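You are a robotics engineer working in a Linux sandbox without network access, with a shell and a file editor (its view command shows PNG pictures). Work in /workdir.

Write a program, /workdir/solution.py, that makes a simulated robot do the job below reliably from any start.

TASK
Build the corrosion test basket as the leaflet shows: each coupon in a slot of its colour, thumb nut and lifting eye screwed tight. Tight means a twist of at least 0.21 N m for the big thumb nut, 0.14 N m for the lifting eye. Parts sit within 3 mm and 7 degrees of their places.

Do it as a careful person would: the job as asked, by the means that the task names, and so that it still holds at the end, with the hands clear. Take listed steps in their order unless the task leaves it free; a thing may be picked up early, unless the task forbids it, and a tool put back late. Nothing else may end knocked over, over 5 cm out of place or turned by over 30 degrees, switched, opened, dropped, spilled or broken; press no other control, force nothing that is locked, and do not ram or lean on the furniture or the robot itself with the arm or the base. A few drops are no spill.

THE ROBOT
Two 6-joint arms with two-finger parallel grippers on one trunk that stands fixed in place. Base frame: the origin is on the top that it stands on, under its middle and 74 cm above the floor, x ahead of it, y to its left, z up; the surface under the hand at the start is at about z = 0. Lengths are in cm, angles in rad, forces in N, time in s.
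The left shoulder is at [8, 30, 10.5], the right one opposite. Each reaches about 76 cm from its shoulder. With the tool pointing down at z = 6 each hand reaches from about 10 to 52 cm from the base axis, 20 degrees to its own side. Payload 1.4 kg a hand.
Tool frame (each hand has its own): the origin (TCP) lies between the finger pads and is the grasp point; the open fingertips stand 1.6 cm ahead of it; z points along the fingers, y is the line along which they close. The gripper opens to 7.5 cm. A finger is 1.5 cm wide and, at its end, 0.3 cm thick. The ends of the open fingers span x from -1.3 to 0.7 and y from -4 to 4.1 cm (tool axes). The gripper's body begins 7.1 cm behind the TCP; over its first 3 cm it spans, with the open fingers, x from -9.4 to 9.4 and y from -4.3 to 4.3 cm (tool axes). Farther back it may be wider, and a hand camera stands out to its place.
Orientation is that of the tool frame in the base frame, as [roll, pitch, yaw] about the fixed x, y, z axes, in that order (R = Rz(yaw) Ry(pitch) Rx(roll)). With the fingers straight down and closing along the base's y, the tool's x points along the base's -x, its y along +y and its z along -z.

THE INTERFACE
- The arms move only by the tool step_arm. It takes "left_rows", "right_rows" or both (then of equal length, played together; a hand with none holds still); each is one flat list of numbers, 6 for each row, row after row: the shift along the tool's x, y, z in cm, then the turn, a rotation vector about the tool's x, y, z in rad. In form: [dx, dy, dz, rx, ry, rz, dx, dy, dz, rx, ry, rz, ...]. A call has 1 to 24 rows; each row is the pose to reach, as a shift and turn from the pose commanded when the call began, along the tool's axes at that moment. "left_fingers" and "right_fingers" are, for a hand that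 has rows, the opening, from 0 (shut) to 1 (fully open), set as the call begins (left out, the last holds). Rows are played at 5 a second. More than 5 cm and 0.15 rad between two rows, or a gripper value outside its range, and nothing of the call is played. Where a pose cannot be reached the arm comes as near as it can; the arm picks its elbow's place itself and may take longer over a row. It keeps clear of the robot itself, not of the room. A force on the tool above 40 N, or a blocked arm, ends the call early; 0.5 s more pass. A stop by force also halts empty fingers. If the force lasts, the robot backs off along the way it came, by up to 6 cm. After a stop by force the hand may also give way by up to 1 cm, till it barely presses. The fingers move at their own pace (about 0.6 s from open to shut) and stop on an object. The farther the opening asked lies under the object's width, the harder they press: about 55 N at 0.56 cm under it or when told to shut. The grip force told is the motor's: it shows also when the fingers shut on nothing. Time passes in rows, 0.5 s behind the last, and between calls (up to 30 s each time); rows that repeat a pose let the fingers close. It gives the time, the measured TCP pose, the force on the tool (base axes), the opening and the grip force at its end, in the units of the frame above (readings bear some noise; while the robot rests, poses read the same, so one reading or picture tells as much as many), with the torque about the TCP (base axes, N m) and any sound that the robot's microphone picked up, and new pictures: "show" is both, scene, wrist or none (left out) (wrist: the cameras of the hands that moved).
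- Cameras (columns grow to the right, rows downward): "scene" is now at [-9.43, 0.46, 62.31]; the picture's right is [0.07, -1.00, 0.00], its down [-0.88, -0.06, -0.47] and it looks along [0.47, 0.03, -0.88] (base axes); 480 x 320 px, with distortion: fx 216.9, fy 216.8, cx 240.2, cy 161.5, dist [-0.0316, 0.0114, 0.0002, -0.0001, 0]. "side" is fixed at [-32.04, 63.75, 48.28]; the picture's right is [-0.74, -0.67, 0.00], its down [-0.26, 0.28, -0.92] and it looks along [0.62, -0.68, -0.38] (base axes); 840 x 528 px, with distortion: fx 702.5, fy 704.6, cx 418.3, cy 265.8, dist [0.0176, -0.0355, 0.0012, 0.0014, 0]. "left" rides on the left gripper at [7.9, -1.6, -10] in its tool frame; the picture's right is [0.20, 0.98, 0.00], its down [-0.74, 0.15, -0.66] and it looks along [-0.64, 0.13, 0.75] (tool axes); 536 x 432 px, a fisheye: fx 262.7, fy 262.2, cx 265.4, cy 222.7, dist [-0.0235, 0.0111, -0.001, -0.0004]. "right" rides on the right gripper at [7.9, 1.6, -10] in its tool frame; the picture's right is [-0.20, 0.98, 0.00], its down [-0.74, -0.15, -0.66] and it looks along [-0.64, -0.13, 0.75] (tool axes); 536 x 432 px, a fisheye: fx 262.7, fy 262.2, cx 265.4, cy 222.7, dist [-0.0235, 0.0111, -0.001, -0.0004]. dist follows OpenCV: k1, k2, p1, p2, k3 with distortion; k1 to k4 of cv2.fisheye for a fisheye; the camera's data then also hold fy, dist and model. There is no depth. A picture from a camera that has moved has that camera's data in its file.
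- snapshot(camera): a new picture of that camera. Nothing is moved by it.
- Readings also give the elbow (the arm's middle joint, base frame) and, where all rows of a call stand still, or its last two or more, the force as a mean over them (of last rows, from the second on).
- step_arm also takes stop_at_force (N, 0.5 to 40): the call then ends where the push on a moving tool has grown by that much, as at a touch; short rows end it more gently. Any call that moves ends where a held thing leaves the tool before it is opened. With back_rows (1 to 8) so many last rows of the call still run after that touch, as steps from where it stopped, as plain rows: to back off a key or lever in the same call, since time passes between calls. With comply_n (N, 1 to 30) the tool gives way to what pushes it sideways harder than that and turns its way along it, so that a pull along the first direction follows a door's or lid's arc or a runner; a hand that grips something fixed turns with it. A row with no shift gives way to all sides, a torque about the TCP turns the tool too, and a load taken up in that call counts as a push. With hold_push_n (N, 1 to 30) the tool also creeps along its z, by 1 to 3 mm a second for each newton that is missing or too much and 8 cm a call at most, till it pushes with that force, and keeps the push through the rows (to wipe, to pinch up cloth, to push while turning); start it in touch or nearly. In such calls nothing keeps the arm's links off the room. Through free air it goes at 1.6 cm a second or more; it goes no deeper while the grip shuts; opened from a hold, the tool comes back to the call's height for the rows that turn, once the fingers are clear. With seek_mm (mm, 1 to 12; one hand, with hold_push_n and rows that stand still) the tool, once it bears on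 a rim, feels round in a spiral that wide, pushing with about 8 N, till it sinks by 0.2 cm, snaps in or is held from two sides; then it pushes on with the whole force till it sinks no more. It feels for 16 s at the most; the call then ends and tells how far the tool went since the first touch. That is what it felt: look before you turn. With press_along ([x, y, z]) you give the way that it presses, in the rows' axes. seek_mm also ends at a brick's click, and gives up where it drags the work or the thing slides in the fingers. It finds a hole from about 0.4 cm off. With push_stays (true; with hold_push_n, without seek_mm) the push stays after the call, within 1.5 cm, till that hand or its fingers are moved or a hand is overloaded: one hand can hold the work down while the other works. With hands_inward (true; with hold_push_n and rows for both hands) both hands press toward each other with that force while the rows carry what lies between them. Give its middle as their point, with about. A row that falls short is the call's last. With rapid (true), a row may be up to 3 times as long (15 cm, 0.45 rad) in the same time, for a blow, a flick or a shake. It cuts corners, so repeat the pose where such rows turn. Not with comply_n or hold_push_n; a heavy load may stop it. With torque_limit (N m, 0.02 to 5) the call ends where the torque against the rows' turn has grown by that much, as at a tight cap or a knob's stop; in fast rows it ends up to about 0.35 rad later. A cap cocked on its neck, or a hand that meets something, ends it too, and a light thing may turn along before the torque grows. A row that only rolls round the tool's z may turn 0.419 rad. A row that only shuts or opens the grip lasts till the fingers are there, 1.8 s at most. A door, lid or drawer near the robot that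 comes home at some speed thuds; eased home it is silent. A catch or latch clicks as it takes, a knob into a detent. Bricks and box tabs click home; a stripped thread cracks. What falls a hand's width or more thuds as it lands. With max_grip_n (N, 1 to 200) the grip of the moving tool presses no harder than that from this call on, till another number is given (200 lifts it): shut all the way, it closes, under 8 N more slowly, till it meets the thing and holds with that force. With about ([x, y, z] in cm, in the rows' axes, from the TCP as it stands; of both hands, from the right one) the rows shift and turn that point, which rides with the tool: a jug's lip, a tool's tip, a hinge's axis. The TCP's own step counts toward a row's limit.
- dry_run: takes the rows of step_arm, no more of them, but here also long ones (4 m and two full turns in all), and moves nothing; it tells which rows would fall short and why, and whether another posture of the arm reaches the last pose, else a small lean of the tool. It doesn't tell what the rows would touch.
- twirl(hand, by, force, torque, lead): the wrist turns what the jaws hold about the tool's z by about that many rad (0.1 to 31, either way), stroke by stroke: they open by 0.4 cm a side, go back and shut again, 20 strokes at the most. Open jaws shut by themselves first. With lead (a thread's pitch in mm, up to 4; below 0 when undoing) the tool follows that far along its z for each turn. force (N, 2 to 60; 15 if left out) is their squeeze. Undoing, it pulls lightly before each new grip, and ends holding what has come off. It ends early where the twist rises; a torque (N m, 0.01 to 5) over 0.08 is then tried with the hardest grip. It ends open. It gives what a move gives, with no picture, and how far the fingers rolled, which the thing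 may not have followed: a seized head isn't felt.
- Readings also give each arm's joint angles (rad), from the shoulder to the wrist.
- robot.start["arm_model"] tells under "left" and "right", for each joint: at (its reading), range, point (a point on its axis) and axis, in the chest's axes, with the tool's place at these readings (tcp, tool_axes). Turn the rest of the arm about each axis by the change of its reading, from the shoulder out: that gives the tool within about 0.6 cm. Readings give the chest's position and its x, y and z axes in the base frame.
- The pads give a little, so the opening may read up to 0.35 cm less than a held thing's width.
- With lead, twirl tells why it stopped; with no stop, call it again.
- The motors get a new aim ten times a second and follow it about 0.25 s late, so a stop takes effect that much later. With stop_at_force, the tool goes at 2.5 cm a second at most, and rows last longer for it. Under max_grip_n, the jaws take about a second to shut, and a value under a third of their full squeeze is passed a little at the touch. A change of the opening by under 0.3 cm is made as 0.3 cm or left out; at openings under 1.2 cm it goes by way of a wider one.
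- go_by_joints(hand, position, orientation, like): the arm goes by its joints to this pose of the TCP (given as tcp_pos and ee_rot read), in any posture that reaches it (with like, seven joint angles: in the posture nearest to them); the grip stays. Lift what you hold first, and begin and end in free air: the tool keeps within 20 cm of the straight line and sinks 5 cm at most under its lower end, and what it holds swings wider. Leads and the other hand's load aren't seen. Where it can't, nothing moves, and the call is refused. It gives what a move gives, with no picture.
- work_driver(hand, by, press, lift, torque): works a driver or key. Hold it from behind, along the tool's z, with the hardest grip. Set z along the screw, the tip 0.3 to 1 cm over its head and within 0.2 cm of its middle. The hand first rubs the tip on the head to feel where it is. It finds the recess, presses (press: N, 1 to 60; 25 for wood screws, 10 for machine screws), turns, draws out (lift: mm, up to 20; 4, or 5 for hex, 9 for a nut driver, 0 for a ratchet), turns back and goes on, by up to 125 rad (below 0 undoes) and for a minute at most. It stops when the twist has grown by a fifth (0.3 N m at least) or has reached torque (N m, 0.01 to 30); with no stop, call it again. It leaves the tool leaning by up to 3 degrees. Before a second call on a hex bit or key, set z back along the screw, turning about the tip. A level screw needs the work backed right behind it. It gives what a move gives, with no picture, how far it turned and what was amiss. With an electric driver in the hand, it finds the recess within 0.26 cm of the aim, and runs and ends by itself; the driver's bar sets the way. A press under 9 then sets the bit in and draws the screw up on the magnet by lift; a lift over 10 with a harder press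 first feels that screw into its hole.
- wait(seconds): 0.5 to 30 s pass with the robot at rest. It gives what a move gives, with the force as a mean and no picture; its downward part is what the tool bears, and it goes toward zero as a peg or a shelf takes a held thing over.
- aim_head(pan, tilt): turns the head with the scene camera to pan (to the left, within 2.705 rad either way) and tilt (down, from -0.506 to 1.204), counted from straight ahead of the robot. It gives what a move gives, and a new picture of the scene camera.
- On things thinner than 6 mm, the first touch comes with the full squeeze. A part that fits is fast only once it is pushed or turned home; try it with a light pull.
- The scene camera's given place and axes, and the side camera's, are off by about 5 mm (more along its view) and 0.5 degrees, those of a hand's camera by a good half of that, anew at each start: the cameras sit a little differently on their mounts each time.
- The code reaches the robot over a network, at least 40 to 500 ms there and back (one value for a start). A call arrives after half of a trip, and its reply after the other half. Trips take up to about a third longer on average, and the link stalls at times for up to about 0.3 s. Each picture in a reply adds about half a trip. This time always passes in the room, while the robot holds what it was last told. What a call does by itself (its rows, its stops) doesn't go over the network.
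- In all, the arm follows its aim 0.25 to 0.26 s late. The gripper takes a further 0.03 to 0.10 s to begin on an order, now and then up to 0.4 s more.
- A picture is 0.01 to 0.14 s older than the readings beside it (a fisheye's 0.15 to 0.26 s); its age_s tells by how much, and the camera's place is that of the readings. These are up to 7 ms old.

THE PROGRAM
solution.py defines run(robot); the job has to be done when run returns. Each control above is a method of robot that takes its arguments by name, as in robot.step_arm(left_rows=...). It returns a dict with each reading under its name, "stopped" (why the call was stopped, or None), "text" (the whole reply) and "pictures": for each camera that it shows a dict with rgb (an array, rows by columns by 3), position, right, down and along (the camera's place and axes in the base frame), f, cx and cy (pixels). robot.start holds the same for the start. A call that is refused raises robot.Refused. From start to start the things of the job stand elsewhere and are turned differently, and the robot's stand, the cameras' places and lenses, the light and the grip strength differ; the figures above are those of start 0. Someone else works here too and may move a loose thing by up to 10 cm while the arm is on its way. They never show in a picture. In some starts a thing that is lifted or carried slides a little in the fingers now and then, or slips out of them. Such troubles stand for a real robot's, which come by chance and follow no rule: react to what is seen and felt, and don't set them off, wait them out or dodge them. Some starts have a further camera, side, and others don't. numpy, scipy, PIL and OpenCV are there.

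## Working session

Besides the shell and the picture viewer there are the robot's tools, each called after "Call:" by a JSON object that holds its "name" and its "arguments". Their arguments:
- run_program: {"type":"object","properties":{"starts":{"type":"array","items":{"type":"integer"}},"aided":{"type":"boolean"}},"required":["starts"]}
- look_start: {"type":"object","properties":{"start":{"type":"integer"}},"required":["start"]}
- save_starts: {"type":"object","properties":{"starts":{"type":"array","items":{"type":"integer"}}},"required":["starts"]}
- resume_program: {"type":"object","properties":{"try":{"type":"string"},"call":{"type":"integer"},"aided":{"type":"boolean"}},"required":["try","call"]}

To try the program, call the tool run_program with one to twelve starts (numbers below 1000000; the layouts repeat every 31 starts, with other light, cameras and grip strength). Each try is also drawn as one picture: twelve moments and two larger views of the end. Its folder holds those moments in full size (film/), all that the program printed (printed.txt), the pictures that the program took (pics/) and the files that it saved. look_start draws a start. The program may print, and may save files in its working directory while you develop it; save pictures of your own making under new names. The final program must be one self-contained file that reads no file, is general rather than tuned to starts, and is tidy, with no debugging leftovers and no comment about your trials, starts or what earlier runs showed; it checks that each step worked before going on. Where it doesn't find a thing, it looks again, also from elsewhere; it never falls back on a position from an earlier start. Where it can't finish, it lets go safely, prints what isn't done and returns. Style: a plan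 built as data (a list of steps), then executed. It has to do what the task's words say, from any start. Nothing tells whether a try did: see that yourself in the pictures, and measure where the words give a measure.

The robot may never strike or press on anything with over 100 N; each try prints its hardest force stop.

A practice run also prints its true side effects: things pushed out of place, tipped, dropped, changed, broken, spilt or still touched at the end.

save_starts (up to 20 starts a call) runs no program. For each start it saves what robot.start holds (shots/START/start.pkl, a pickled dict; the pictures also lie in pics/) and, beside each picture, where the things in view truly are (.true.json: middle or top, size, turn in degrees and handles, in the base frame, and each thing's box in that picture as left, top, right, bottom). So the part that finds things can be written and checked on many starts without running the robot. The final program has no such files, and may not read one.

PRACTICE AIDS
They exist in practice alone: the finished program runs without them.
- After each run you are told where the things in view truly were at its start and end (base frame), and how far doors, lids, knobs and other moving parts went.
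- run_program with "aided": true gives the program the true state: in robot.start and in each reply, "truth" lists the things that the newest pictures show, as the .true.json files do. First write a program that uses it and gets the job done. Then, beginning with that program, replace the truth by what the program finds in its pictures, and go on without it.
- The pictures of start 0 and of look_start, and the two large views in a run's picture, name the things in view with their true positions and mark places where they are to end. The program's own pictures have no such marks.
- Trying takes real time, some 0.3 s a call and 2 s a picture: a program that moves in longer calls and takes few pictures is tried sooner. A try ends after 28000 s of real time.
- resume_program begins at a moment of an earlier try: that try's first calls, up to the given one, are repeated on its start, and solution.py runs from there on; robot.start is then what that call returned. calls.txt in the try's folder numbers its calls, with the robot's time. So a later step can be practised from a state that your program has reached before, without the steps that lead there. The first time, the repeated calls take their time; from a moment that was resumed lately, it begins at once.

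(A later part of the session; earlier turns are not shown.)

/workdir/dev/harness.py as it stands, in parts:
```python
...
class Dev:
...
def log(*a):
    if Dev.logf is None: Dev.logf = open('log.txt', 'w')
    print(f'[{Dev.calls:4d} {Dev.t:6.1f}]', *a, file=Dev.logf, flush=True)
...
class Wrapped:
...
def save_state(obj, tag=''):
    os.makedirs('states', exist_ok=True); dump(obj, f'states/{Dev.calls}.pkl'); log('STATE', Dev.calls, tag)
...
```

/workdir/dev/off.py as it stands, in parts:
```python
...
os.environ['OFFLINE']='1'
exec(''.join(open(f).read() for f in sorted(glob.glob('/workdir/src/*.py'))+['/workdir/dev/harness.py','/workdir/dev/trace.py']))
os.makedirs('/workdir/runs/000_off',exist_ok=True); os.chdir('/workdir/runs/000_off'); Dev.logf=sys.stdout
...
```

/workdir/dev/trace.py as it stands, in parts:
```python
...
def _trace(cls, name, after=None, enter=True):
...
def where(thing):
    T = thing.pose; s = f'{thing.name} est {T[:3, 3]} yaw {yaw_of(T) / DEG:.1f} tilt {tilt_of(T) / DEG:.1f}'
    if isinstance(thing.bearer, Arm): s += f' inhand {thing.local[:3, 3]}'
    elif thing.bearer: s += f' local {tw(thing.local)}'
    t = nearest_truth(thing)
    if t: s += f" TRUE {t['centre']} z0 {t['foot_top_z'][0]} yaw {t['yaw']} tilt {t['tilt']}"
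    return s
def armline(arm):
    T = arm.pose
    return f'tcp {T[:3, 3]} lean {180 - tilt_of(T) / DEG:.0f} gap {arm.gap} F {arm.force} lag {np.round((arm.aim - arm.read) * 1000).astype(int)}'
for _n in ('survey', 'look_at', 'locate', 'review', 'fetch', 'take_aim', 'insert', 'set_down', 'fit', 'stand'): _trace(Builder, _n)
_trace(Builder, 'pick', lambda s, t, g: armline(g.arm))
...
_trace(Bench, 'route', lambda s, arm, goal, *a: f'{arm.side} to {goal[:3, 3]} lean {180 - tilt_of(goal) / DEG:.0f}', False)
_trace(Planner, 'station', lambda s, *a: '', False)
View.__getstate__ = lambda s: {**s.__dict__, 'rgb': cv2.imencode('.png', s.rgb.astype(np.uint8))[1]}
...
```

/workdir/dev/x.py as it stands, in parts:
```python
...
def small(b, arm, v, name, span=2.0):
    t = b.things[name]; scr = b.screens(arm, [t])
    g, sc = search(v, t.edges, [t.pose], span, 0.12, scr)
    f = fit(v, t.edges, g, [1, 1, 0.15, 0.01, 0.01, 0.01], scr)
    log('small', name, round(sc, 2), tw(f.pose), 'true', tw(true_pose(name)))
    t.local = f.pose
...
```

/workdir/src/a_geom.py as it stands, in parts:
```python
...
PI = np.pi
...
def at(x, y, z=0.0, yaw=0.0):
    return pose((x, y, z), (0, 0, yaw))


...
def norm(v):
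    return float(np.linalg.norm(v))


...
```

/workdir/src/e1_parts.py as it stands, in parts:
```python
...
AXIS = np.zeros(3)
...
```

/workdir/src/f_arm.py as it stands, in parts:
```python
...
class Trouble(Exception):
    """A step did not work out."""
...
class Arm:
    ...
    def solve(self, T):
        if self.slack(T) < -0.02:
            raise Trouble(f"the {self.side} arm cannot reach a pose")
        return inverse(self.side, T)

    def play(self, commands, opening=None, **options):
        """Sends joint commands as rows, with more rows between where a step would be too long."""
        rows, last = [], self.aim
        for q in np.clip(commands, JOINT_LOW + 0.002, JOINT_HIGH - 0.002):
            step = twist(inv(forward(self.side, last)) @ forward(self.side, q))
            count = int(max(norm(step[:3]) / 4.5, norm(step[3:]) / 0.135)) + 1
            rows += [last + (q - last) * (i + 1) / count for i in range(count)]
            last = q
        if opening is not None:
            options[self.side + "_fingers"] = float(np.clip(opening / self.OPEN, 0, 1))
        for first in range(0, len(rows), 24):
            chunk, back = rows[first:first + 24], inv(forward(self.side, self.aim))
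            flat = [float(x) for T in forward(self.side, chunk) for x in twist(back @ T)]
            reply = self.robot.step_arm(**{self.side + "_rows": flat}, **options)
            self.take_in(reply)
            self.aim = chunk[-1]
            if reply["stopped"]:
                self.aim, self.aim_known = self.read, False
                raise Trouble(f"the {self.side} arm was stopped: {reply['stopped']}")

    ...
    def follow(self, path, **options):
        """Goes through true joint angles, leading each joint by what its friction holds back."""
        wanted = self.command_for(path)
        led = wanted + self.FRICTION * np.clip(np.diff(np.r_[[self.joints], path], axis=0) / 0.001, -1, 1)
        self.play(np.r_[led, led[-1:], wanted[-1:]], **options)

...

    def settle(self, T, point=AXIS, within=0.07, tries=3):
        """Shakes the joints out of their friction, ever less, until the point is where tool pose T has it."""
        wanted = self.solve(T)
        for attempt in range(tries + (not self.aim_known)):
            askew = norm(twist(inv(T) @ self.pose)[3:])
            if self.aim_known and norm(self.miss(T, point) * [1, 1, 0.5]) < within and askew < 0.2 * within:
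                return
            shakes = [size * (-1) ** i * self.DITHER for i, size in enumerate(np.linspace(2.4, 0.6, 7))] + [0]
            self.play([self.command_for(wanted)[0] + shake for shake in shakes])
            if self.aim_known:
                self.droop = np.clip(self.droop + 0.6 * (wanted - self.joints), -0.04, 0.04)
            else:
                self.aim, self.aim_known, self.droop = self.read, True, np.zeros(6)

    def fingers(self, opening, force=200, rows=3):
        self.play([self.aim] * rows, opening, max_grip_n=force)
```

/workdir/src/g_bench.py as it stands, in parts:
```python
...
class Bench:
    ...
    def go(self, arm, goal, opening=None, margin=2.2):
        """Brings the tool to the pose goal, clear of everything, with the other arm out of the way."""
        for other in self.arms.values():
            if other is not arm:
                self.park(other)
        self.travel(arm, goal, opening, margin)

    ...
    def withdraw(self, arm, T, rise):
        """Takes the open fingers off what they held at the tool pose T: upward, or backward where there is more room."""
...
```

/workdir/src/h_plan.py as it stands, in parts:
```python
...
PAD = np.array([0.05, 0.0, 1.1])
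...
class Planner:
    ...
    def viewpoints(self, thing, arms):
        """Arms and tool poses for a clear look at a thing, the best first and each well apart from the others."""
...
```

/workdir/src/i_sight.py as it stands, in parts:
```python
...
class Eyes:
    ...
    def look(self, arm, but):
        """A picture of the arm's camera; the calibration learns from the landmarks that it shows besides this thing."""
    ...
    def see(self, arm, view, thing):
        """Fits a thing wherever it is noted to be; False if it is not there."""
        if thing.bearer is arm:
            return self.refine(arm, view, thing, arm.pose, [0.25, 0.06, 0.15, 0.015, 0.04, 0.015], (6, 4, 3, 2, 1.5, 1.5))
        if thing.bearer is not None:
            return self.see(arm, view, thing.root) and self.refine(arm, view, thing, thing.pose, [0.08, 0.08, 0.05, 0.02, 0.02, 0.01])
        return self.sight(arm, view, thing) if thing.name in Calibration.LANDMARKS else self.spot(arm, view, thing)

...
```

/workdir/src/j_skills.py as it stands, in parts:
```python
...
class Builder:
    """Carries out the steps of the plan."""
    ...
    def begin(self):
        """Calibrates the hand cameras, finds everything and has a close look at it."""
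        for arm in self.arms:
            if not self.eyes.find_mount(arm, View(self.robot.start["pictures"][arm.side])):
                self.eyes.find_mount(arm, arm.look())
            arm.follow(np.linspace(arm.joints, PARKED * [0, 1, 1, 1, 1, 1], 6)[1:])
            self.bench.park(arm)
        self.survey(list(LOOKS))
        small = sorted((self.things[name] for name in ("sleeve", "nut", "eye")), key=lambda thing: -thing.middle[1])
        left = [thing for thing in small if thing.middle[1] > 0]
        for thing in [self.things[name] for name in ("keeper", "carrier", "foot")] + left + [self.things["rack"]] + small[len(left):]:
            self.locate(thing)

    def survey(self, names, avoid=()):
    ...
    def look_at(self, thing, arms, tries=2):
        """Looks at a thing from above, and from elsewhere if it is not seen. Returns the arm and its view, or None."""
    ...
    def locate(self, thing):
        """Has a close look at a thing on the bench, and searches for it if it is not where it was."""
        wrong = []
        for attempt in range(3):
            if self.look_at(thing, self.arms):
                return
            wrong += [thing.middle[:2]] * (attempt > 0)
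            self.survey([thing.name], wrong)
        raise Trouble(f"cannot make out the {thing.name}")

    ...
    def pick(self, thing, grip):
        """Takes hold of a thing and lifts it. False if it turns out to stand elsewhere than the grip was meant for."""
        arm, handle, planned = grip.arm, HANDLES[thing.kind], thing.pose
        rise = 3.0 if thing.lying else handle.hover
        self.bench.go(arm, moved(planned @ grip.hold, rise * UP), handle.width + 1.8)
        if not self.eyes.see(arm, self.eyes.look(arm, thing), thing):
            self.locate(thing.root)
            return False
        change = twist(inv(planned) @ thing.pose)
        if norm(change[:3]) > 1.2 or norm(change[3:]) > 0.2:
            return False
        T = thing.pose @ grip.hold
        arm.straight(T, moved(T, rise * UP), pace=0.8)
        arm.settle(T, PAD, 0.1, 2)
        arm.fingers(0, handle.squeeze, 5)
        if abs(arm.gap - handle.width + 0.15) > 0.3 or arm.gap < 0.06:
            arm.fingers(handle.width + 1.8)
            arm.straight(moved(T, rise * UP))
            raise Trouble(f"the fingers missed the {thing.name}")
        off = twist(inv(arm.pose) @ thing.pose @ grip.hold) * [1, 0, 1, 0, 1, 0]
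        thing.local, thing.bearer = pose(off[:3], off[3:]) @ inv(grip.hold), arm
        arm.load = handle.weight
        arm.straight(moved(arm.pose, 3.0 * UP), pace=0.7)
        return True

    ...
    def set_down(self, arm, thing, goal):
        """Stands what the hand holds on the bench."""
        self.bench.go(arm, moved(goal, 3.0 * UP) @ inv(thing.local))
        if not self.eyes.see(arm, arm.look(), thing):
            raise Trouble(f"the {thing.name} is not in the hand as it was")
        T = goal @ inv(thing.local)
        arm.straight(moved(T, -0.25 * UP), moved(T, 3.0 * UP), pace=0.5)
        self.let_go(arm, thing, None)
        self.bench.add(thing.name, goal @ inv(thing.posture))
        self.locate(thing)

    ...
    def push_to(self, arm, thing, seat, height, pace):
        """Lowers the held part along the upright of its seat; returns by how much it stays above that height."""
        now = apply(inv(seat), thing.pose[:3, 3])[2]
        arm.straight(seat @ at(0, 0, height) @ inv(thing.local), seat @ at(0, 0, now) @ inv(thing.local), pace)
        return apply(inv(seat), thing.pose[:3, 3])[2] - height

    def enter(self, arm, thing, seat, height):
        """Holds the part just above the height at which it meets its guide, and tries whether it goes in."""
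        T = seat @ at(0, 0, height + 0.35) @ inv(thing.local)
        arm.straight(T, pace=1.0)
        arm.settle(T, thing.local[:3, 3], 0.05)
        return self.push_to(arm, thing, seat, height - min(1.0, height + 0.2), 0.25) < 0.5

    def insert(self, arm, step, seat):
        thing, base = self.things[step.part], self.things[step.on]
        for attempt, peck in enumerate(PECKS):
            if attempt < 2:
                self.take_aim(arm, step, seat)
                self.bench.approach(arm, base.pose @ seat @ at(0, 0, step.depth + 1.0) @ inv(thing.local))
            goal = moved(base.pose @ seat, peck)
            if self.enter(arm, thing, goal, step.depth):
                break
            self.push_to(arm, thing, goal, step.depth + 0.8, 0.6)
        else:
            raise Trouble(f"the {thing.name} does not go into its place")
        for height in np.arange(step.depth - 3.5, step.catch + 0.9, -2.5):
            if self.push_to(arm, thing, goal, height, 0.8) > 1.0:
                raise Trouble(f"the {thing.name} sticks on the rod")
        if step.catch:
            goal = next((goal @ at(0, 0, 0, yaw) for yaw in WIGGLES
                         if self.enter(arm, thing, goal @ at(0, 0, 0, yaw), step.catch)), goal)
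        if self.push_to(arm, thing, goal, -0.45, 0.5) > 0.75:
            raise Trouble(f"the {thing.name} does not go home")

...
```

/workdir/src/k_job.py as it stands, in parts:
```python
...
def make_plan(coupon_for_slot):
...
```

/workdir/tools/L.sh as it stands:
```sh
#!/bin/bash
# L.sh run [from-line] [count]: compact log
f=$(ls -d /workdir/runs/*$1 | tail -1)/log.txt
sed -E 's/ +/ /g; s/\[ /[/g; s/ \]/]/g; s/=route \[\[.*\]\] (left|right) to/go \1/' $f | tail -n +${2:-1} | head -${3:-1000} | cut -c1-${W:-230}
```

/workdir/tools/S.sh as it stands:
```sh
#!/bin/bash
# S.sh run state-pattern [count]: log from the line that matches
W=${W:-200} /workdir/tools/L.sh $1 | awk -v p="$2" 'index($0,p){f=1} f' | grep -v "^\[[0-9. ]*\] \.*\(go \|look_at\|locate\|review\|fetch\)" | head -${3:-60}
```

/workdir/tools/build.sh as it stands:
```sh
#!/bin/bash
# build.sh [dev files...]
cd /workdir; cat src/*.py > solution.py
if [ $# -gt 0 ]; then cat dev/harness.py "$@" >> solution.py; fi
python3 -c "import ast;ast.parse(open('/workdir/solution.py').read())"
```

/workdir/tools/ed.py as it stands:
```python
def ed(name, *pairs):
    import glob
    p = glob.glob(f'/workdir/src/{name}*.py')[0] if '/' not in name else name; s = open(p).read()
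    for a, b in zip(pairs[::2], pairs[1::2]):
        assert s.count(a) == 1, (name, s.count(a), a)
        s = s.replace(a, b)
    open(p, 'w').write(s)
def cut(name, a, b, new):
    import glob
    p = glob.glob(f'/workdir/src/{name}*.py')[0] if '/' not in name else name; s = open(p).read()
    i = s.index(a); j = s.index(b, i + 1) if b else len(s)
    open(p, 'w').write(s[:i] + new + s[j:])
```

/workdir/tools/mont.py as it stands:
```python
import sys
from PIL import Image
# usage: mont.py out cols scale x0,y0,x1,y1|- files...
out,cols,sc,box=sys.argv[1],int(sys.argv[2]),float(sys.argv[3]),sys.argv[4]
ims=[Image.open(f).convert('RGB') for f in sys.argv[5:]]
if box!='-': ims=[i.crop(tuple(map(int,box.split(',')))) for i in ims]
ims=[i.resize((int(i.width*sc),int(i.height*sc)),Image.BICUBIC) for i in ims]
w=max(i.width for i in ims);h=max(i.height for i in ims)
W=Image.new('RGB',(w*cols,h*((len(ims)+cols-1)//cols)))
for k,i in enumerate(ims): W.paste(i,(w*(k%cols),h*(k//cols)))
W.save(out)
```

```bash
cd /workdir && cat > scratch/e.py <<'EOF'
from ed import *
ed('f_arm', 'point=AXIS, within=0.07, tries=3', 'point=AXIS, within=0.12, tries=2',
   '''            count = int(max(norm(step[:3]) / 4.5, norm(step[3:]) / 0.135)) + 1
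''', '''            count = int(max(norm(step[:3]) / 4.5, norm(step[3:]) / (0.4 if options.get("rapid") else 0.135))) + 1
''')
ed('j_skills', '''        for thing in [self.things[name] for name in ("keeper", "carrier", "foot")] + left + [self.things["rack"]] + small[len(left):]:
            self.locate(thing)
''', '''        metals = {}
        for thing in [self.things[name] for name in ("keeper", "carrier", "foot")] + left + [self.things["rack"]] + small[len(left):]:
            arm, view = self.locate(thing)
            if thing.kind in ("carrier", "rack"):
                metals[thing.kind] = self.sort_by_metal(arm, view, thing)
        return [f"coupon {metals['rack'][metals['carrier'].index(slot)] + 1}" for slot in range(6)]

    def sort_by_metal(self, arm, view, thing):
        """The numbers of the two copper, the two brass and the two steel slots or coupons."""
        tints = self.eyes.tints(arm, view, thing)
        for arm, T in self.planner.viewpoints(thing, self.arms)[1:5] + [(None, None)]:
            redness, greenness = tints.T
            by_redness = np.argsort(-redness)
            order = sorted(by_redness[:4], key=lambda i: greenness[i] - redness[i]) + list(by_redness[4:])
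            if -np.diff(redness[by_redness])[3] > 0.25 and np.diff((greenness - redness)[order])[1] > 0.08 and np.isfinite(tints).all():
                return [int(i) for pair in np.reshape(order, (3, 2)) for i in sorted(pair)]
            if arm:
                self.bench.go(arm, T)
                view = self.eyes.look(arm, thing)
                if self.eyes.see(arm, view, thing):
                    fresh = self.eyes.tints(arm, view, thing)
                    tints = np.where(np.isnan(fresh), tints, fresh)
        raise Trouble(f"cannot tell the colours on the {thing.name}")
''', '''            if self.look_at(thing, self.arms):
                return
''', '''            seen = self.look_at(thing, self.arms)
            if seen:
                return seen
''', 'arm.settle(T, PAD, 0.1, 2)', 'arm.settle(T, PAD, 0.15)',
'''        arm.settle(T, thing.local[:3, 3], 0.05)
        return self.push_to(arm, thing, seat, height - min(1.0, height + 0.2), 0.25) < 0.5
''', '''        arm.settle(T, thing.local[:3, 3], 0.1)
        return self.push_to(arm, thing, seat, height - 1.0, 0.25) < 0.62
''', '''        if self.push_to(arm, thing, goal, -0.45, 0.5) > 0.75:
''', '''        if self.push_to(arm, thing, goal, -0.45, 0.5) > 1.1:
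''', '''        if not self.eyes.see(arm, arm.look(), thing):
            raise Trouble(f"the {thing.name} is not seen in its place")
''', '''        if not (self.eyes.see(arm, arm.look(), thing) or self.look_at(thing, [arm])):
            raise Trouble(f"the {thing.name} is not seen in its place")

    def sweep(self, arm, frame, hold, start, end, sink=0.0, **options):
        """Takes the tool round the upright of frame, from one angle to another."""
        count = int(abs(end - start) / (0.38 if options.get("rapid") else 0.125)) + 1
        arm.follow([arm.solve(frame @ at(0, 0, -sink * share, start + (end - start) * share) @ hold)
                    for share in np.arange(1, count + 1) / count], **options)

    def screw(self, step):
        thing, base = self.things[step.part], self.things[step.on]
        grip = self.planner.stroke(thing, base.pose @ step.seat, step.depth + 0.2)
        if not grip.merit:
            raise Trouble(f"no hand can turn the {thing.name}")
        arm, hold, height = grip.arm, grip.hold, step.depth
        frame = lambda: base.pose @ step.seat @ at(0, 0, height)
        self.bench.go(arm, frame() @ at(0, 0, 0, PI / 2) @ hold, 5.2)
        self.eyes.see(arm, arm.look(), base)
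        arm.settle(frame() @ at(0, 0, 0, PI / 2) @ hold, PAD)
        for stroke in range(17):
            arm.fingers(0, 12, 4)
            sink = min(height, 0.0625)
            self.sweep(arm, frame(), hold, PI / 2, -PI / 2, sink)
            height -= sink
            if stroke % 4 == 0 or stroke > 11:
                self.eyes.see(arm, arm.look(), thing)
            arm.fingers(5.2, rows=2)
            self.sweep(arm, frame(), hold, -PI / 2, PI / 2, rapid=True)
        thing.local = step.seat
        self.bench.withdraw(arm, arm.pose, 3.0)
''')
ed('/workdir/dev/trace.py', "'fit', 'stand')", "'fit', 'stand', 'screw')", "_trace(Planner, 'station'", "_trace(Builder, 'sweep', lambda s, arm, *a: armline(arm) + f' M {arm.torque}', False)\n_trace(Planner, 'station'")
EOF
PYTHONPATH=tools python3 scratch/e.py
cat > dev/r1.py <<'EOF'
def run(robot):
    robot = Wrapped(robot); b = Builder(robot)
    try:
        b.plan = make_plan(b.begin())
        log([s.part for s in b.plan[3:9]])
        for step in b.plan:
            save_state(b, step.action + ' ' + step.part)
            getattr(b, step.action)(step)
        save_state(b, 'end')
    except Exception as e: log(traceback.format_exc()); print('FAIL', repr(e))
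    print('t', Dev.t, 'calls', Dev.calls)
EOF
tools/build.sh dev/trace.py dev/r1.py
```

```text
(no output)
```

Call:
{"name": "run_program", "arguments": {"starts": [0,3,7,18], "aided": true}}

```text
start 0: the program ran to its end; ended at 135 s after 64 calls; force stops 0; side effects: basket carrier is still touched; picture: runs/020_start0/film.png
truly, at the start (base frame, cm): basket foot middle [16.5, 8.7, 7.4], turned 83.0 degrees; slotted carrier middle [27.5, 26.7, 1.8], turned 87.0 degrees; keeper disc middle [41.9, 24.7, 1.2], turned -100.0 degrees; copper coupon middle [23.0, -13.3, 3.9], turned -89.0 degrees; brass coupon middle [39.8, -12.9, 3.9], turned -89.0 degrees; steel coupon middle [31.4, -13.1, 3.9], turned -89.0 degrees; copper coupon middle [35.6, -13.0, 3.9], turned -89.0 degrees; brass coupon middle [27.2, -13.2, 3.9], turned -89.0 degrees; steel coupon middle [44.0, -12.8, 3.9], turned -89.0 degrees; guard rod middle [35.8, -19.2, 4.5], turned -89.0 degrees; guard rod middle [40.0, -19.1, 4.5], turned -89.0 degrees; guard rod middle [44.2, -19.0, 4.5], turned -89.0 degrees; spacer sleeve middle [23.6, -25.2, 2.0], turned 103.0 degrees; thick washer middle [23.2, -19.5, 3.1], turned -89.0 degrees; big thumb nut middle [39.6, -28.3, 0.7], turned 125.0 degrees; lifting eye middle [28.5, 1.8, 0.8], turned -168.0 degrees
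truly, at the end (base frame, cm): basket foot middle [14.0, 6.1, 7.4], turned 171.0 degrees; slotted carrier middle [18.0, -0.6, 17.6], turned 171.0 degrees; keeper disc middle [41.9, 24.7, 1.2], turned -100.0 degrees; copper coupon middle [23.0, -13.3, 3.9], turned -89.0 degrees; brass coupon middle [39.8, -12.9, 3.9], turned -89.0 degrees; steel coupon middle [31.4, -13.1, 3.9], turned -89.0 degrees; copper coupon middle [35.6, -13.0, 3.9], turned -89.0 degrees; brass coupon middle [27.2, -13.2, 3.9], turned -89.0 degrees; steel coupon middle [44.0, -12.8, 3.9], turned -89.0 degrees; guard rod middle [35.8, -19.2, 4.5], turned -89.0 degrees; guard rod middle [40.0, -19.1, 4.5], turned -89.0 degrees; guard rod middle [44.2, -19.0, 4.5], turned -89.0 degrees; spacer sleeve middle [23.6, -25.2, 2.0], turned 103.0 degrees; thick washer middle [23.2, -19.5, 3.1], turned -89.0 degrees; big thumb nut middle [39.6, -28.3, 0.7], turned 125.0 degrees; lifting eye middle [28.5, 1.8, 0.8], turned -168.0 degrees
FAIL Trouble('the foot is not where it was')
t 134.8 calls 64

start 3: the program ran to its end; ended at 818 s after 392 calls; force stops 0; side effects: none; picture: runs/020_start3/film.png
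truly, at the start (base frame, cm): basket foot middle [25.1, -2.0, 7.4], turned 87.0 degrees; slotted carrier middle [20.8, 18.8, 1.8], turned -108.0 degrees; keeper disc middle [40.1, 25.0, 1.2], turned 38.0 degrees; copper coupon middle [19.9, -16.9, 3.9], turned -86.0 degrees; brass coupon middle [36.7, -15.8, 3.9], turned -86.0 degrees; steel coupon middle [28.3, -16.3, 3.9], turned -86.0 degrees; copper coupon middle [32.5, -16.0, 3.9], turned -86.0 degrees; brass coupon middle [24.1, -16.6, 3.9], turned -86.0 degrees; steel coupon middle [40.8, -15.5, 3.9], turned -86.0 degrees; guard rod middle [32.9, -22.2, 4.5], turned -86.0 degrees; guard rod middle [37.1, -22.0, 4.5], turned -86.0 degrees; guard rod middle [41.2, -21.7, 4.5], turned -86.0 degrees; spacer sleeve middle [48.1, 4.7, 2.0], turned -55.0 degrees; thick washer middle [20.3, -23.1, 3.1], turned -86.0 degrees; big thumb nut middle [44.6, -5.8, 0.7], turned -91.0 degrees; lifting eye middle [35.5, -34.6, 0.8], turned -84.0 degrees
truly, at the end (base frame, cm): basket foot middle [17.1, -4.0, 7.4], turned 28.0 degrees; slotted carrier middle [17.2, -4.0, 3.4], turned 27.0 degrees; keeper disc middle [17.2, -4.0, 10.4], turned -94.0 degrees; copper coupon middle [20.5, -2.4, 5.5], turned -154.0 degrees; brass coupon middle [17.0, -7.6, 5.5], turned -94.0 degrees; steel coupon middle [14.2, -2.0, 5.5], turned -34.0 degrees; copper coupon middle [14.0, -5.6, 5.5], turned -153.0 degrees; brass coupon middle [17.4, -0.4, 5.5], turned -94.0 degrees; steel coupon middle [20.2, -6.0, 5.5], turned 146.0 degrees; guard rod middle [15.1, 0.1, 6.1], turned -63.0 degrees; guard rod middle [14.6, -7.8, 6.1], turned -18.0 degrees; guard rod middle [21.8, -4.3, 6.1], turned -62.0 degrees; spacer sleeve middle [17.1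, -4.1, 7.2], turned 120.0 degrees; thick washer middle [17.1, -3.9, 11.8], turned -4.0 degrees; big thumb nut middle [17.1, -4.0, 12.7], turned 42.0 degrees; lifting eye middle [35.5, -34.6, 0.8], turned -84.0 degrees
FAIL Trouble('the right arm was stopped: stopped in row 4 (right hand): the held thing left the tool; the commanded pose is now the measured one')
t 818.0 calls 392

start 7: the program ran to its end; ended at 243 s after 105 calls; force stops 0; side effects: none; picture: runs/020_start7/film.png
truly, at the start (base frame, cm): basket foot middle [25.0, 2.0, 7.4], turned 177.0 degrees; slotted carrier middle [18.4, 19.9, 1.8], turned 110.0 degrees; keeper disc middle [39.5, 11.8, 1.2], turned 5.0 degrees; copper coupon middle [24.5, -10.5, 3.9], turned -89.0 degrees; brass coupon middle [41.3, -10.2, 3.9], turned -89.0 degrees; steel coupon middle [32.9, -10.4, 3.9], turned -89.0 degrees; copper coupon middle [37.1, -10.3, 3.9], turned -89.0 degrees; brass coupon middle [28.7, -10.4, 3.9], turned -89.0 degrees; steel coupon middle [45.5, -10.2, 3.9], turned -89.0 degrees; guard rod middle [37.2, -16.5, 4.5], turned -89.0 degrees; guard rod middle [41.4, -16.4, 4.5], turned -89.0 degrees; guard rod middle [45.6, -16.4, 4.5], turned -89.0 degrees; spacer sleeve middle [18.9, -10.4, 2.0], turned 125.0 degrees; thick washer middle [24.6, -16.7, 3.1], turned -89.0 degrees; big thumb nut middle [36.6, 0.9, 0.7], turned 57.0 degrees; lifting eye middle [29.4, 13.2, 0.8], turned -167.0 degrees
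truly, at the end (base frame, cm): basket foot middle [15.0, -3.7, 7.4], turned -94.0 degrees; slotted carrier middle [15.1, -3.6, 3.4], turned -92.0 degrees; keeper disc middle [39.5, 11.8, 1.2], turned 5.0 degrees; copper coupon middle [24.8, -10.4, 3.9], turned -89.0 degrees; brass coupon middle [41.3, -10.2, 3.9], turned -89.0 degrees; steel coupon middle [32.9, -10.4, 3.9], turned -89.0 degrees; copper coupon middle [37.1, -10.3, 3.9], turned -89.0 degrees; brass coupon middle [28.7, -10.4, 3.9], turned -89.0 degrees; steel coupon middle [45.5, -10.2, 3.9], turned -89.0 degrees; guard rod middle [37.2, -16.5, 4.5], turned -89.0 degrees; guard rod middle [41.4, -16.4, 4.5], turned -89.0 degrees; guard rod middle [45.6, -16.4, 4.5], turned -89.0 degrees; spacer sleeve middle [15.0, -3.7, 7.2], turned 119.0 degrees; thick washer middle [24.6, -16.7, 3.1], turned -89.0 degrees; big thumb nut middle [36.6, 0.9, 0.7], turned 57.0 degrees; lifting eye middle [29.4, 13.2, 0.8], turned -167.0 degrees
FAIL Trouble('the left arm was stopped: stopped in row 5 (left hand): the held thing left the tool; the commanded pose is now the measured one')
t 243.1 calls 105

start 18: the program ran to its end; ended at 71 s after 35 calls; force stops 0; side effects: basket carrier is still touched; picture: runs/020_start18/film.png
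truly, at the start (base frame, cm): basket foot middle [14.4, 4.9, 7.4], turned -147.0 degrees; slotted carrier middle [22.4, 29.1, 1.8], turned 115.0 degrees; keeper disc middle [38.0, 28.8, 1.2], turned 168.0 degrees; copper coupon middle [20.5, -11.2, 3.9], turned -85.0 degrees; brass coupon middle [37.2, -9.8, 3.9], turned -85.0 degrees; steel coupon middle [28.9, -10.5, 3.9], turned -85.0 degrees; copper coupon middle [33.0, -10.2, 3.9], turned -85.0 degrees; brass coupon middle [24.7, -10.9, 3.9], turned -85.0 degrees; steel coupon middle [41.4, -9.5, 3.9], turned -85.0 degrees; guard rod middle [33.6, -16.3, 4.5], turned -85.0 degrees; guard rod middle [37.8, -16.0, 4.5], turned -85.0 degrees; guard rod middle [41.9, -15.6, 4.5], turned -85.0 degrees; spacer sleeve middle [14.1, -6.9, 2.0], turned -74.0 degrees; thick washer middle [21.0, -17.4, 3.1], turned -85.0 degrees; big thumb nut middle [27.0, 3.5, 0.7], turned 55.0 degrees; lifting eye middle [36.1, -1.4, 0.8], turned -128.0 degrees
truly, at the end (base frame, cm): basket foot middle [14.4, 4.9, 7.4], turned -147.0 degrees; slotted carrier middle [19.8, -0.1, 19.3], turned -148.0 degrees; keeper disc middle [38.0, 28.8, 1.2], turned 168.0 degrees; copper coupon middle [20.5, -11.2, 3.9], turned -85.0 degrees; brass coupon middle [37.2, -9.8, 3.9], turned -85.0 degrees; steel coupon middle [28.9, -10.5, 3.9], turned -85.0 degrees; copper coupon middle [33.0, -10.2, 3.9], turned -85.0 degrees; brass coupon middle [24.7, -10.9, 3.9], turned -85.0 degrees; steel coupon middle [41.4, -9.5, 3.9], turned -85.0 degrees; guard rod middle [33.6, -16.3, 4.5], turned -85.0 degrees; guard rod middle [37.8, -16.0, 4.5], turned -85.0 degrees; guard rod middle [41.9, -15.6, 4.5], turned -85.0 degrees; spacer sleeve middle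 [14.1, -6.9, 2.0], turned -74.0 degrees; thick washer middle [21.0, -17.4, 3.1], turned -85.0 degrees; big thumb nut middle [27.0, 3.5, 0.7], turned 55.0 degrees; lifting eye middle [36.1, -1.4, 0.8], turned -128.0 degrees
FAIL Trouble('the foot is not where it was')
t 70.7 calls 35
```

```bash
cd /workdir; W=170 tools/S.sh 020_start3 "screw nut" 70; echo; tools/L.sh 020_start7 | grep -v " go " | tail -32 | cut -c1-220
```

```text
[322 629.2] STATE 322 screw nut
[322 629.2] screw <screw nut>
[324 633.4] fit124 sight_foot share 0.76 n 75 moved [-0.04 -0. 0.09 0.16 0.3 0.34]
[324 633.4] .=see True right foot est [16.39 -4.38 0.08] yaw 26.7 tilt 0.3 TRUE [17.1, -4.0, 7.4] z0 0.0 yaw 28.0 tilt 0
[326 638.2] .=settle None miss [0.05 -0.12 -0.05] rot [-0.03 0.19 -0.01] droop [0 -3 -1 1 3 2]
[327 641.0] .=fingers None tcp [16.46 -4.38 14.68] lean 0 gap 3.11 F [-0.4 -0.9 0.6] lag [-2 -1 -4 5 6 2]
[329 648.0] .=sweep None tcp [16.48 -4.41 14.58] lean 0 gap 3.11 F [0.7 0.2 0.9] lag [-3 -3 -3 3 6 1] M [-0.03 0.07 0.04]
[330 648.0] fit125 sight_foot share 0.73 n 73 moved [-0.07 0.07 0.06 0.27 0.13 0.21]
[330 648.0] ..=see True right foot est [16.45 -4.33 0.06] yaw 26.6 tilt 0.3 TRUE [17.1, -4.0, 7.4] z0 0.0 yaw 28.0 tilt 0
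[330 648.0] fit126 refine_nut share 0.60 n 18 moved [0.07 -0.04 -0.04 0.31 0.38 0.]
[330 648.0] .=see True right nut est [16.42 -4.38 12.79] yaw 146.6 tilt 0.8 local [-0.07 0.02 12.73 0.61 0.69 120.01] TRUE [17.1, -4.0, 13.4] z0 12.7 yaw -124.0 tilt 0
[331 649.5] .=fingers None tcp [16.47 -4.41 14.58] lean 0 gap 5.21 F [-0.4 -0.7 -1.1] lag [-3 -3 -3 3 6 1]
[332 652.5] .=sweep None tcp [16.49 -4.28 14.64] lean 0 gap 5.21 F [0.1 -0.1 -0.7] lag [-1 -8 4 -2 6 -1] M [0.03 0.02 0.04]
[333 655.3] .=fingers None tcp [16.48 -4.38 14.63] lean 0 gap 3.11 F [0.7 0. -0.6] lag [0 -6 2 -4 4 1]
[335 662.3] .=sweep None tcp [16.45 -4.36 14.54] lean 1 gap 3.11 F [0.2 -0.7 -1.9] lag [-3 -10 5 -4 2 -5] M [0.14 -0.03 0.04]
[336 663.5] .=fingers None tcp [16.47 -4.37 14.54] lean 1 gap 5.21 F [-0.3 0.8 0.2] lag [-2 -10 4 -4 2 -4]
[337 666.4] .=sweep None tcp [16.49 -4.27 14.59] lean 0 gap 5.21 F [-0.2 0.4 0.2] lag [1 -7 4 0 2 5] M [-0.01 -0.03 -0.02]
[338 669.2] .=fingers None tcp [16.47 -4.34 14.62] lean 0 gap 3.11 F [0.2 0.6 0.8] lag [1 -7 5 -4 2 3]
[340 676.2] .=sweep None tcp [16.54 -4.47 14.48] lean 0 gap 3.11 F [0.3 1.3 0.] lag [-2 -1 -3 3 9 -7] M [-0.08 0.05 0.01]
[341 677.5] .=fingers None tcp [16.53 -4.44 14.49] lean 0 gap 5.21 F [0.9 0.2 0.2] lag [-2 -1 -3 3 8 -5]
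[342 680.4] .=sweep None tcp [16.51 -4.24 14.63] lean 0 gap 5.21 F [0.2 -0.2 -0.6] lag [0 -12 13 -8 6 4] M [-0.05 0.04 -0.04]
[343 683.2] .=fingers None tcp [16.44 -4.34 14.64] lean 0 gap 3.11 F [-0.7 0.7 0.8] lag [0 -10 11 -11 3 4]
[345 690.2] .=sweep None tcp [16.48 -4.37 14.51] lean 0 gap 3.11 F [-0.4 0.2 0.2] lag [-5 -5 4 -3 7 1] M [0.08 -0.07 0.04]
[346 691.4] .=fingers None tcp [16.48 -4.37 14.51] lean 0 gap 5.21 F [0.2 0.6 0.] lag [-5 -5 4 -3 7 1]
[347 694.3] .=sweep None tcp [16.5 -4.3 14.48] lean 0 gap 5.21 F [0.3 -0.4 -0.2] lag [2 -7 5 -2 2 2] M [-0.04 0. 0.]
[348 697.1] .=fingers None tcp [16.44 -4.37 14.53] lean 0 gap 3.11 F [1.4 0.7 -0.5] lag [1 -7 7 -8 1 1]
[350 704.1] .=sweep None tcp [16.49 -4.39 14.39] lean 0 gap 3.11 F [-1.2 1.5 -0.4] lag [-2 -6 3 -2 4 -5] M [-0.08 0.08 0.01]
[351 704.1] fit127 sight_foot share 0.75 n 75 moved [-0.05 0.06 0.07 0.22 0.19 0.22]
[351 704.1] ..=see True right foot est [16.48 -4.34 0.07] yaw 26.6 tilt 0.3 TRUE [17.1, -4.0, 7.4] z0 0.0 yaw 28.0 tilt 0
[351 704.1] fit128 refine_nut share 0.37 n 13 moved [0.12 -0.03 -0.09 -0.58 -1.06 -0.]
[351 704.1] .=see False right nut est [16.46 -4.37 12.81] yaw 146.6 tilt 0.9 local [-0.07 0.02 12.73 0.61 0.69 120.01] TRUE [17.1, -4.0, 13.1] z0 12.5 yaw -119.0 tilt 0
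[352 705.6] .=fingers None tcp [16.47 -4.38 14.39] lean 0 gap 5.21 F [-0.4 0. -0.2] lag [-3 -6 3 -2 4 -4]
[353 708.5] .=sweep None tcp [16.53 -4.28 14.46] lean 0 gap 5.21 F [0.3 0.7 -0.3] lag [0 -5 3 0 5 5] M [0. -0.04 -0.01]
[354 711.4] .=fingers None tcp [16.52 -4.4 14.46] lean 0 gap 3.11 F [0.4 0.2 0.5] lag [1 -5 4 -6 3 3]
[356 718.3] .=sweep None tcp [16.47 -4.38 14.34] lean 1 gap 3.11 F [-0.6 0.4 0.5] lag [-2 -8 4 -4 1 -8] M [0. -0.03 0.01]
[357 719.9] .=fingers None tcp [16.43 -4.35 14.34] lean 1 gap 5.21 F [0.7 -0.2 0.] lag [-4 -7 2 -2 0 -7]
[358 722.8] .=sweep None tcp [16.5 -4.3 14.32] lean 0 gap 5.21 F [0.2 1.1 0.5] lag [1 -4 0 2 1 3] M [0. -0.01 -0.02]
[359 726.1] .=fingers None tcp [16.45 -4.37 14.36] lean 0 gap 3.11 F [0.1 0.9 0.4] lag [-1 -4 1 -3 2 3]
[361 733.0] .=sweep None tcp [16.49 -4.4 14.28] lean 0 gap 3.11 F [-0.2 0.2 0.3] lag [-4 -7 4 -5 6 -1] M [-0.06 0.04 0.02]
[362 734.3] .=fingers None tcp [16.48 -4.39 14.25] lean 0 gap 5.21 F [-0.2 -0.4 -0.4] lag [-5 -7 3 -4 6 -1]
[363 737.1] .=sweep None tcp [16.44 -4.27 14.25] lean 0 gap 5.21 F [-0.2 -1.3 -0.2] lag [-2 -5 1 2 3 7] M [0.01 0. 0.03]
[364 740.0] .=fingers None tcp [16.4 -4.35 14.3] lean 0 gap 3.08 F [0.9 -0.2 -0.8] lag [-3 -3 1 -2 2 7]
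[366 746.9] .=sweep None tcp [16.51 -4.44 14.16] lean 0 gap 3.08 F [-0.4 0. 0.2] lag [-5 -3 -2 1 9 -3] M [0.01 -0.01 0.02]
[367 748.2] .=fingers None tcp [16.49 -4.41 14.16] lean 0 gap 5.18 F [-0.9 -0.4 -0.6] lag [-6 -2 -2 2 9 -1]
[368 751.0] .=sweep None tcp [16.47 -4.33 14.29] lean 0 gap 5.18 F [0. 0.7 -0.5] lag [0 -3 3 -3 3 3] M [0.02 -0.01 0.03]
[369 753.9] .=fingers None tcp [16.48 -4.37 14.3] lean 0 gap 3.08 F [-0.1 0.8 0.2] lag [1 -4 3 -4 2 4]
[371 760.8] .=sweep None tcp [16.49 -4.38 14.2] lean 0 gap 3.08 F [1. 0.8 1.4] lag [-4 -5 3 -4 4 1] M [-0.13 0.04 -0.05]
[372 760.8] fit129 sight_foot share 0.72 n 72 moved [-0.04 0.11 0.09 0.37 0.04 0.18]
[372 760.8] ..=see True right foot est [16.46 -4.29 0.09] yaw 26.6 tilt 0.3 TRUE [17.1, -4.0, 7.4] z0 0.0 yaw 28.0 tilt 0
[372 760.8] fit130 refine_nut share 0.34 n 12 moved [0.17 -0.05 -0.04 0.38 1.76 0.]
[372 760.8] .=see False right nut est [16.43 -4.37 12.82] yaw 146.6 tilt 0.8 local [-0.07 0.02 12.73 0.61 0.69 120.01] TRUE [17.1, -4.0, 12.9] z0 12.3 yaw -108.0 tilt 0
[373 762.4] .=fingers None tcp [16.47 -4.38 14.19] lean 0 gap 5.18 F [0.4 0.4 -0.3] lag [-4 -5 4 -4 4 -1]
[374 765.3] .=sweep None tcp [16.44 -4.31 14.19] lean 0 gap 5.18 F [-0.1 0.4 -0.4] lag [-2 -8 4 -4 5 5] M [0.01 0.01 0.03]
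[375 768.1] .=fingers None tcp [16.45 -4.34 14.19] lean 0 gap 3.04 F [0.9 0.1 -0.6] lag [-2 -9 6 -6 6 5]
[377 775.1] .=sweep None tcp [16.5 -4.41 14.03] lean 0 gap 3.04 F [-0.7 -1.1 -0.6] lag [-5 -7 1 -2 9 -1] M [0.12 -0.08 -0.04]
[378 776.3] .=fingers None tcp [16.48 -4.41 14.04] lean 0 gap 5.14 F [-0.3 -0.8 -0.5] lag [-5 -7 1 -3 8 2]
[379 779.2] .=sweep None tcp [16.49 -4.31 14.11] lean 0 gap 5.14 F [-1. 0.1 0.] lag [0 -8 4 -3 5 6] M [0.03 0.01 0.]
[380 782.2] .=fingers None tcp [16.47 -4.38 14.1] lean 0 gap 3.08 F [0.4 0. 0.4] lag [1 -9 5 -7 3 4]
[382 789.3] .=sweep None tcp [16.48 -4.4 13.99] lean 0 gap 3.08 F [0. -1.2 0.2] lag [-3 -6 1 -1 5 -3] M [0.06 -0.06 0.01]
[383 790.5] .=fingers None tcp [16.47 -4.4 13.99] lean 0 gap 5.18 F [-0.6 0.1 -0.8] lag [-3 -6 0 -1 5 -3]
[384 793.4] .=sweep None tcp [16.5 -4.24 14.15] lean 0 gap 5.18 F [1.1 1.2 0.9] lag [-1 -9 10 -6 5 5] M [0. 0. 0.]
[385 796.2] .=fingers None tcp [16.41 -4.31 14.15] lean 0 gap 3.04 F [0. 1. 1.2] lag [-2 -10 11 -10 4 8]
[387 803.2] .=sweep None tcp [16.54 -4.43 13.99] lean 0 gap 3.04 F [0.2 -0.4 -1.6] lag [-2 -2 -1 1 8 -4] M [-0.04 0. 0.04]
[388 804.5] .=fingers None tcp [16.5 -4.42 14.02] lean 0 gap 5.14 F [0.6 1.3 1.1] lag [-4 -1 0 0 8 -1]
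[389 807.3] .=sweep None tcp [16.51 -4.22 14.01] lean 0 gap 5.14 F [-0.2 -0.8 0.] lag [0 -9 7 -1 5 7] M [-0.02 -0.03 -0.07]
[390 810.4] .=fingers None tcp [16.43 -4.34 14.03] lean 0 gap 3.04 F [-0.5 -0.8 0.5] lag [-1 -8 6 -7 4 8]
[392 818.0] ! step_arm stopped in row 4 (right hand): the held thing left the tool; the commanded pose is now the measured one | stopped in row 4 (right hand): the held t
[392 818.0] Traceback (most recent call last):
 File "solution.py", line 1853, in run
 getattr(b, step.action)(step)

[105 243.1] Traceback (most recent call last):
 File "solution.py", line 1853, in run
 getattr(b, step.action)(step)
 ~~~~~~~~~~~~~~~~~~~~~~~^^^^^^
 File "solution.py", line 1808, in g
 try: r = f(self, *a, **k)
 ~^^^^^^^^^^^^^^^
 File "solution.py", line 1640, in fit
 arm, turn = self.fetch(step)
 ~~~~~~~~~~^^^^^^
 File "solution.py", line 1808, in g
 try: r = f(self, *a, **k)
 ~^^^^^^^^^^^^^^^
 File "solution.py", line 1583, in fetch
 if self.pick(thing, grip):
 ~~~~~~~~~^^^^^^^^^^^^^
 File "solution.py", line 1808, in g
 try: r = f(self, *a, **k)
 ~^^^^^^^^^^^^^^^
 File "solution.py", line 1550, in pick
 arm.straight(moved(arm.pose, 3.0 * UP), pace=0.7)
 ~~~~~~~~~~~~^^^^^^^^^^^^^^^^^^^^^^^^^^^^^^^^^^^^^
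 File "solution.py", line 854, in straight
 self.follow([self.solve(between(start, T, (i + 1) / count)) for i in range(count)], **options)
 ~~~~~~~~~~~^^^^^^^^^^^^^^^^^^^^^^^^^^^^^^^^^^^^^^^^^^^^^^^^^^^^^^^^^^^^^^^^^^^^^^^^^^^^^^^^^^^
 File "solution.py", line 847, in follow
 self.play(np.r_[led, led[-1:], wanted[-1:]], **options)
 ~~~~~~~~~^^^^^^^^^^^^^^^^^^^^^^^^^^^^^^^^^^^^^^^^^^^^^^
 File "solution.py", line 834, in play
 raise Trouble(f"the {self.side} arm was stopped: {reply['stopped']}")
<run_path>.Trouble: the left arm was stopped: stopped in row 5 (left hand): the held thing left the tool; the commanded pose is now the measured one
```

View /workdir/runs/020_start3/film.png

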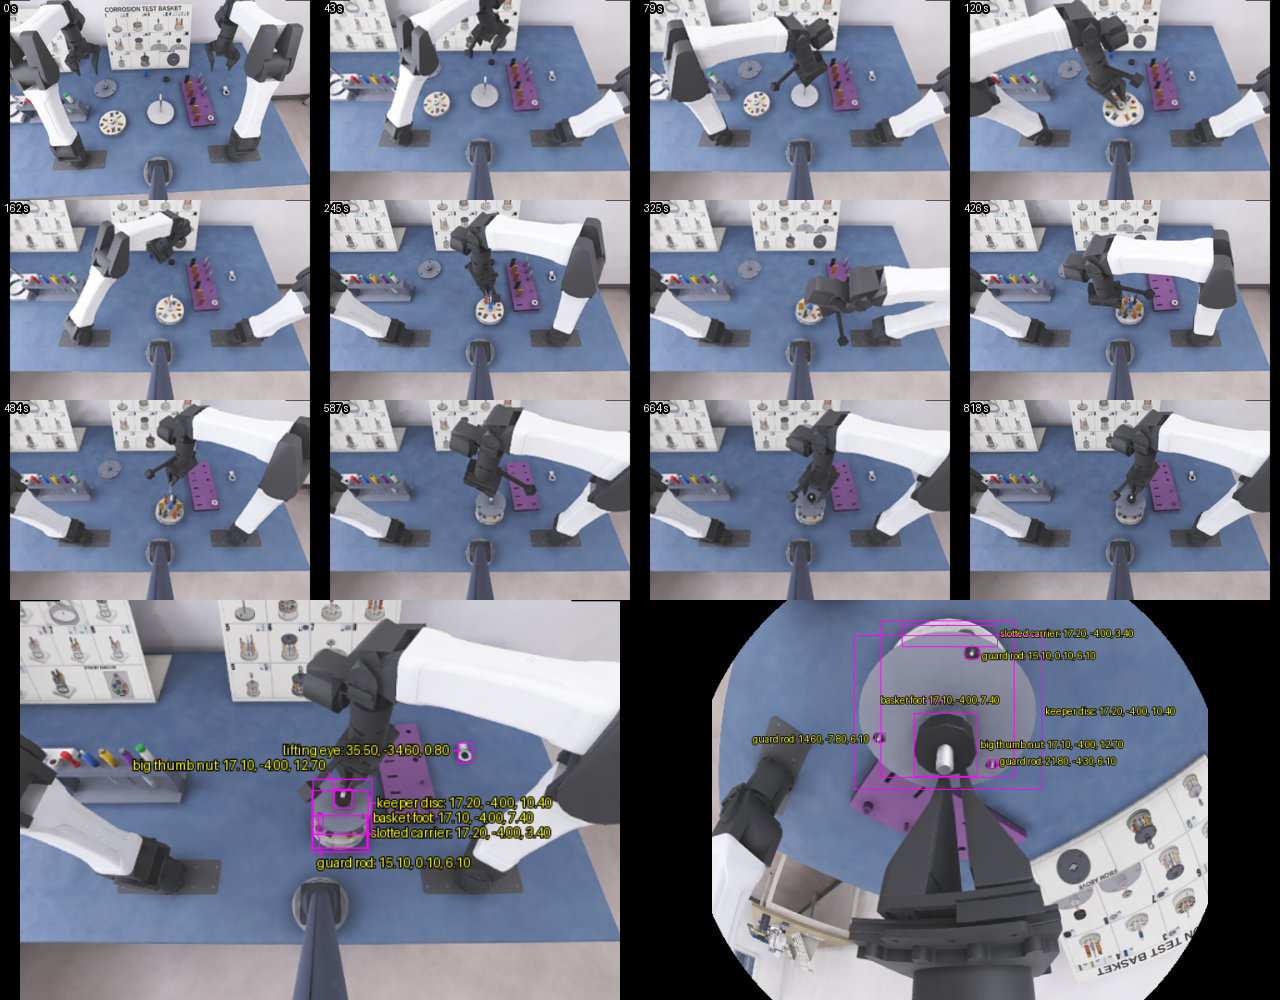

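```bash
cd /workdir && tail -4 runs/020_start3/calls.txt | cut -c1-600; ls runs/020_start3/film; tools/L.sh 020_start7 | grep -v " go " | grep -B14 Traceback | cut -c1-250; for s in 0 18; do echo; tools/L.sh 020_start$s | grep -A16 take_aim | tail -17| cut -c1-200; done
```

```text
389 807.3 s step_arm
390 810.4 s step_arm
391 816.0 s step_arm
392 818.0 s step_arm
00_0s.png
01_43s.png
02_79s.png
03_120s.png
04_162s.png
05_245s.png
06_325s.png
07_426s.png
08_484s.png
09_587s.png
10_664s.png
11_818s.png
[93 209.7] fit <fit coupon 1>
[93 209.7] .review
[94 209.7] .fetch <fit coupon 1>
[94 209.7] ..pick coupon 1 grip(2.3 left)
[94 209.7] ...go right [8.27 -61.97 24.86] lean 28
[97 222.6] ...go left [23.97 -11.15 10.27] lean 15
[100 232.5] fit42 sight_foot share 0.92 n 82 moved [-0.01 -0.01 0.07 -0.21 -0.01 0.13]
[100 232.5] fit43 sight_rack share 0.89 n 339 moved [0.05 -0.08 -0.04 -0.07 0.17 -0.06]
[100 232.5] ....=see True left rack est [34.37 -14.48 -0.03] yaw -0.8 tilt 0.2
[100 232.5] fit44 refine_coupon1 share 0.84 n 26 moved [-0. 0.01 0. 0. 0.13 -0.12]
[100 232.5] ...=see True left coupon 1 est [23.91 -11.34 0.4] yaw 89.1 tilt 0.3 local [-10.51 3. 0.4 -0.1 0.11 89.88] TRUE [24.5, -10.5, 3.9] z0 0.4 yaw -89.0 tilt 0
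[103 239.2] ...=settle None miss [0.11 0.04 0.1] rot [-0.35 -0.17 0.02] droop [0 1 -3 -3 0 3]
[104 241.3] ...=fingers None tcp [23.96 -11.04 7.56] lean 15 gap 0.21 F [-1.1 1.3 -1.] lag [0 3 -5 -2 3 4]
[105 243.1] ! step_arm stopped in row 5 (left hand): the held thing left the tool; the commanded pose is now the measured one | stopped in row 5 (left hand): the held thing left the tool; the commanded pose is now the measured one
[105 243.1] Traceback (most recent call last):

[62 132.9] ...=see False left foot est [13.39 6.09 -0.06] yaw 172.6 tilt 0.2 TRUE [14.0, 6.1, 7.4] z0 0.0 yaw 171.0 tilt 0
[62 132.9] ...go left [17.5 -0.04 20.04] lean 25
[64 134.8] fit32 refine_carrier share 0.97 n 154 moved [-0. -0. -0. -0.01 0.1 -0.]
[64 134.8] ...=see True left carrier est [17.27 -0.42 16.02] yaw 172.7 tilt 0.6 inhand [-1.15 0.02 3.56] TRUE [18.0, -0.6, 17.6] z0 15.7 yaw 171.0 tilt 1
[64 134.8] fit33 sight_foot share 0.00 n 0 moved [0. 0. 0. 0. 0. 0.]
[64 134.8] ...=see False left foot est [13.39 6.09 -0.06] yaw 172.6 tilt 0.2 TRUE [14.0, 6.1, 7.4] z0 0.0 yaw 171.0 tilt 0
[64 134.8] Traceback (most recent call last):
--
 self.take_aim(arm, step, seat)
 ~~~~~~~~~~~~~^^^^^^^^^^^^^^^^^
 File "solution.py", line 1808, in g
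 try: r = f(self, *a, **k)
 ~^^^^^^^^^^^^^^^
 File "solution.py", line 1601, in take_aim
 raise Trouble(f"the {base.name} is not where it was")
<run_path>.Trouble: the foot is not where it was


[33 68.7] no overlay OpenCV(4.12.0) /io/opencv/modules/imgproc/src/imgwarp.cpp:1703: error: (-215:Assertion failed) !_map1.empty() in function 'remap'

[33 68.7] ...=see False left foot est [15.74 5.19 0.] yaw -148.1 tilt 0.0 TRUE [14.4, 4.9, 7.4] z0 0.0 yaw -147.0 tilt 0
[33 68.7] ...go left [21.23 0.24 21.51] lean 25
[35 70.7] fit22 refine_carrier share 0.96 n 157 moved [0. 0. -0. 0.02 0. 0.04]
[35 70.7] ...=see True left carrier est [21.01 0.02 17.64] yaw -148.4 tilt 0.3 inhand [-1.32 0.01 3.48] TRUE [19.8, -0.1, 19.3] z0 17.3 yaw -148.0 tilt 1
[35 70.7] fit23 sight_foot share 0.00 n 0 moved [0. 0. 0. 0. 0. 0.]
--
 self.take_aim(arm, step, seat)
 ~~~~~~~~~~~~~^^^^^^^^^^^^^^^^^
 File "solution.py", line 1808, in g
 try: r = f(self, *a, **k)
 ~^^^^^^^^^^^^^^^
 File "solution.py", line 1601, in take_aim
 raise Trouble(f"the {base.name} is not where it was")
<run_path>.Trouble: the foot is not where it was
```

```bash
cd /workdir && ls runs/020_start0/pics | tail -4; ls runs/020_start7/pics | tail -3; ls runs/020_start3/pics | tail -3; python3 tools/mont.py scratch/a.png 3 0.9 - $(ls runs/020_start0/pics/*left.png | tail -2) $(ls runs/020_start18/pics/*left.png | tail -1) $(ls runs/020_start7/pics/*left.png | tail -1) runs/020_start7/film/11* $(ls runs/020_start3/pics/*right.png | tail -1)
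```

```text
079_left.json
079_left.png
081_left.json
081_left.png
119_scene.png
126_left.json
126_left.png
393_right.png
415_right.json
415_right.png
```

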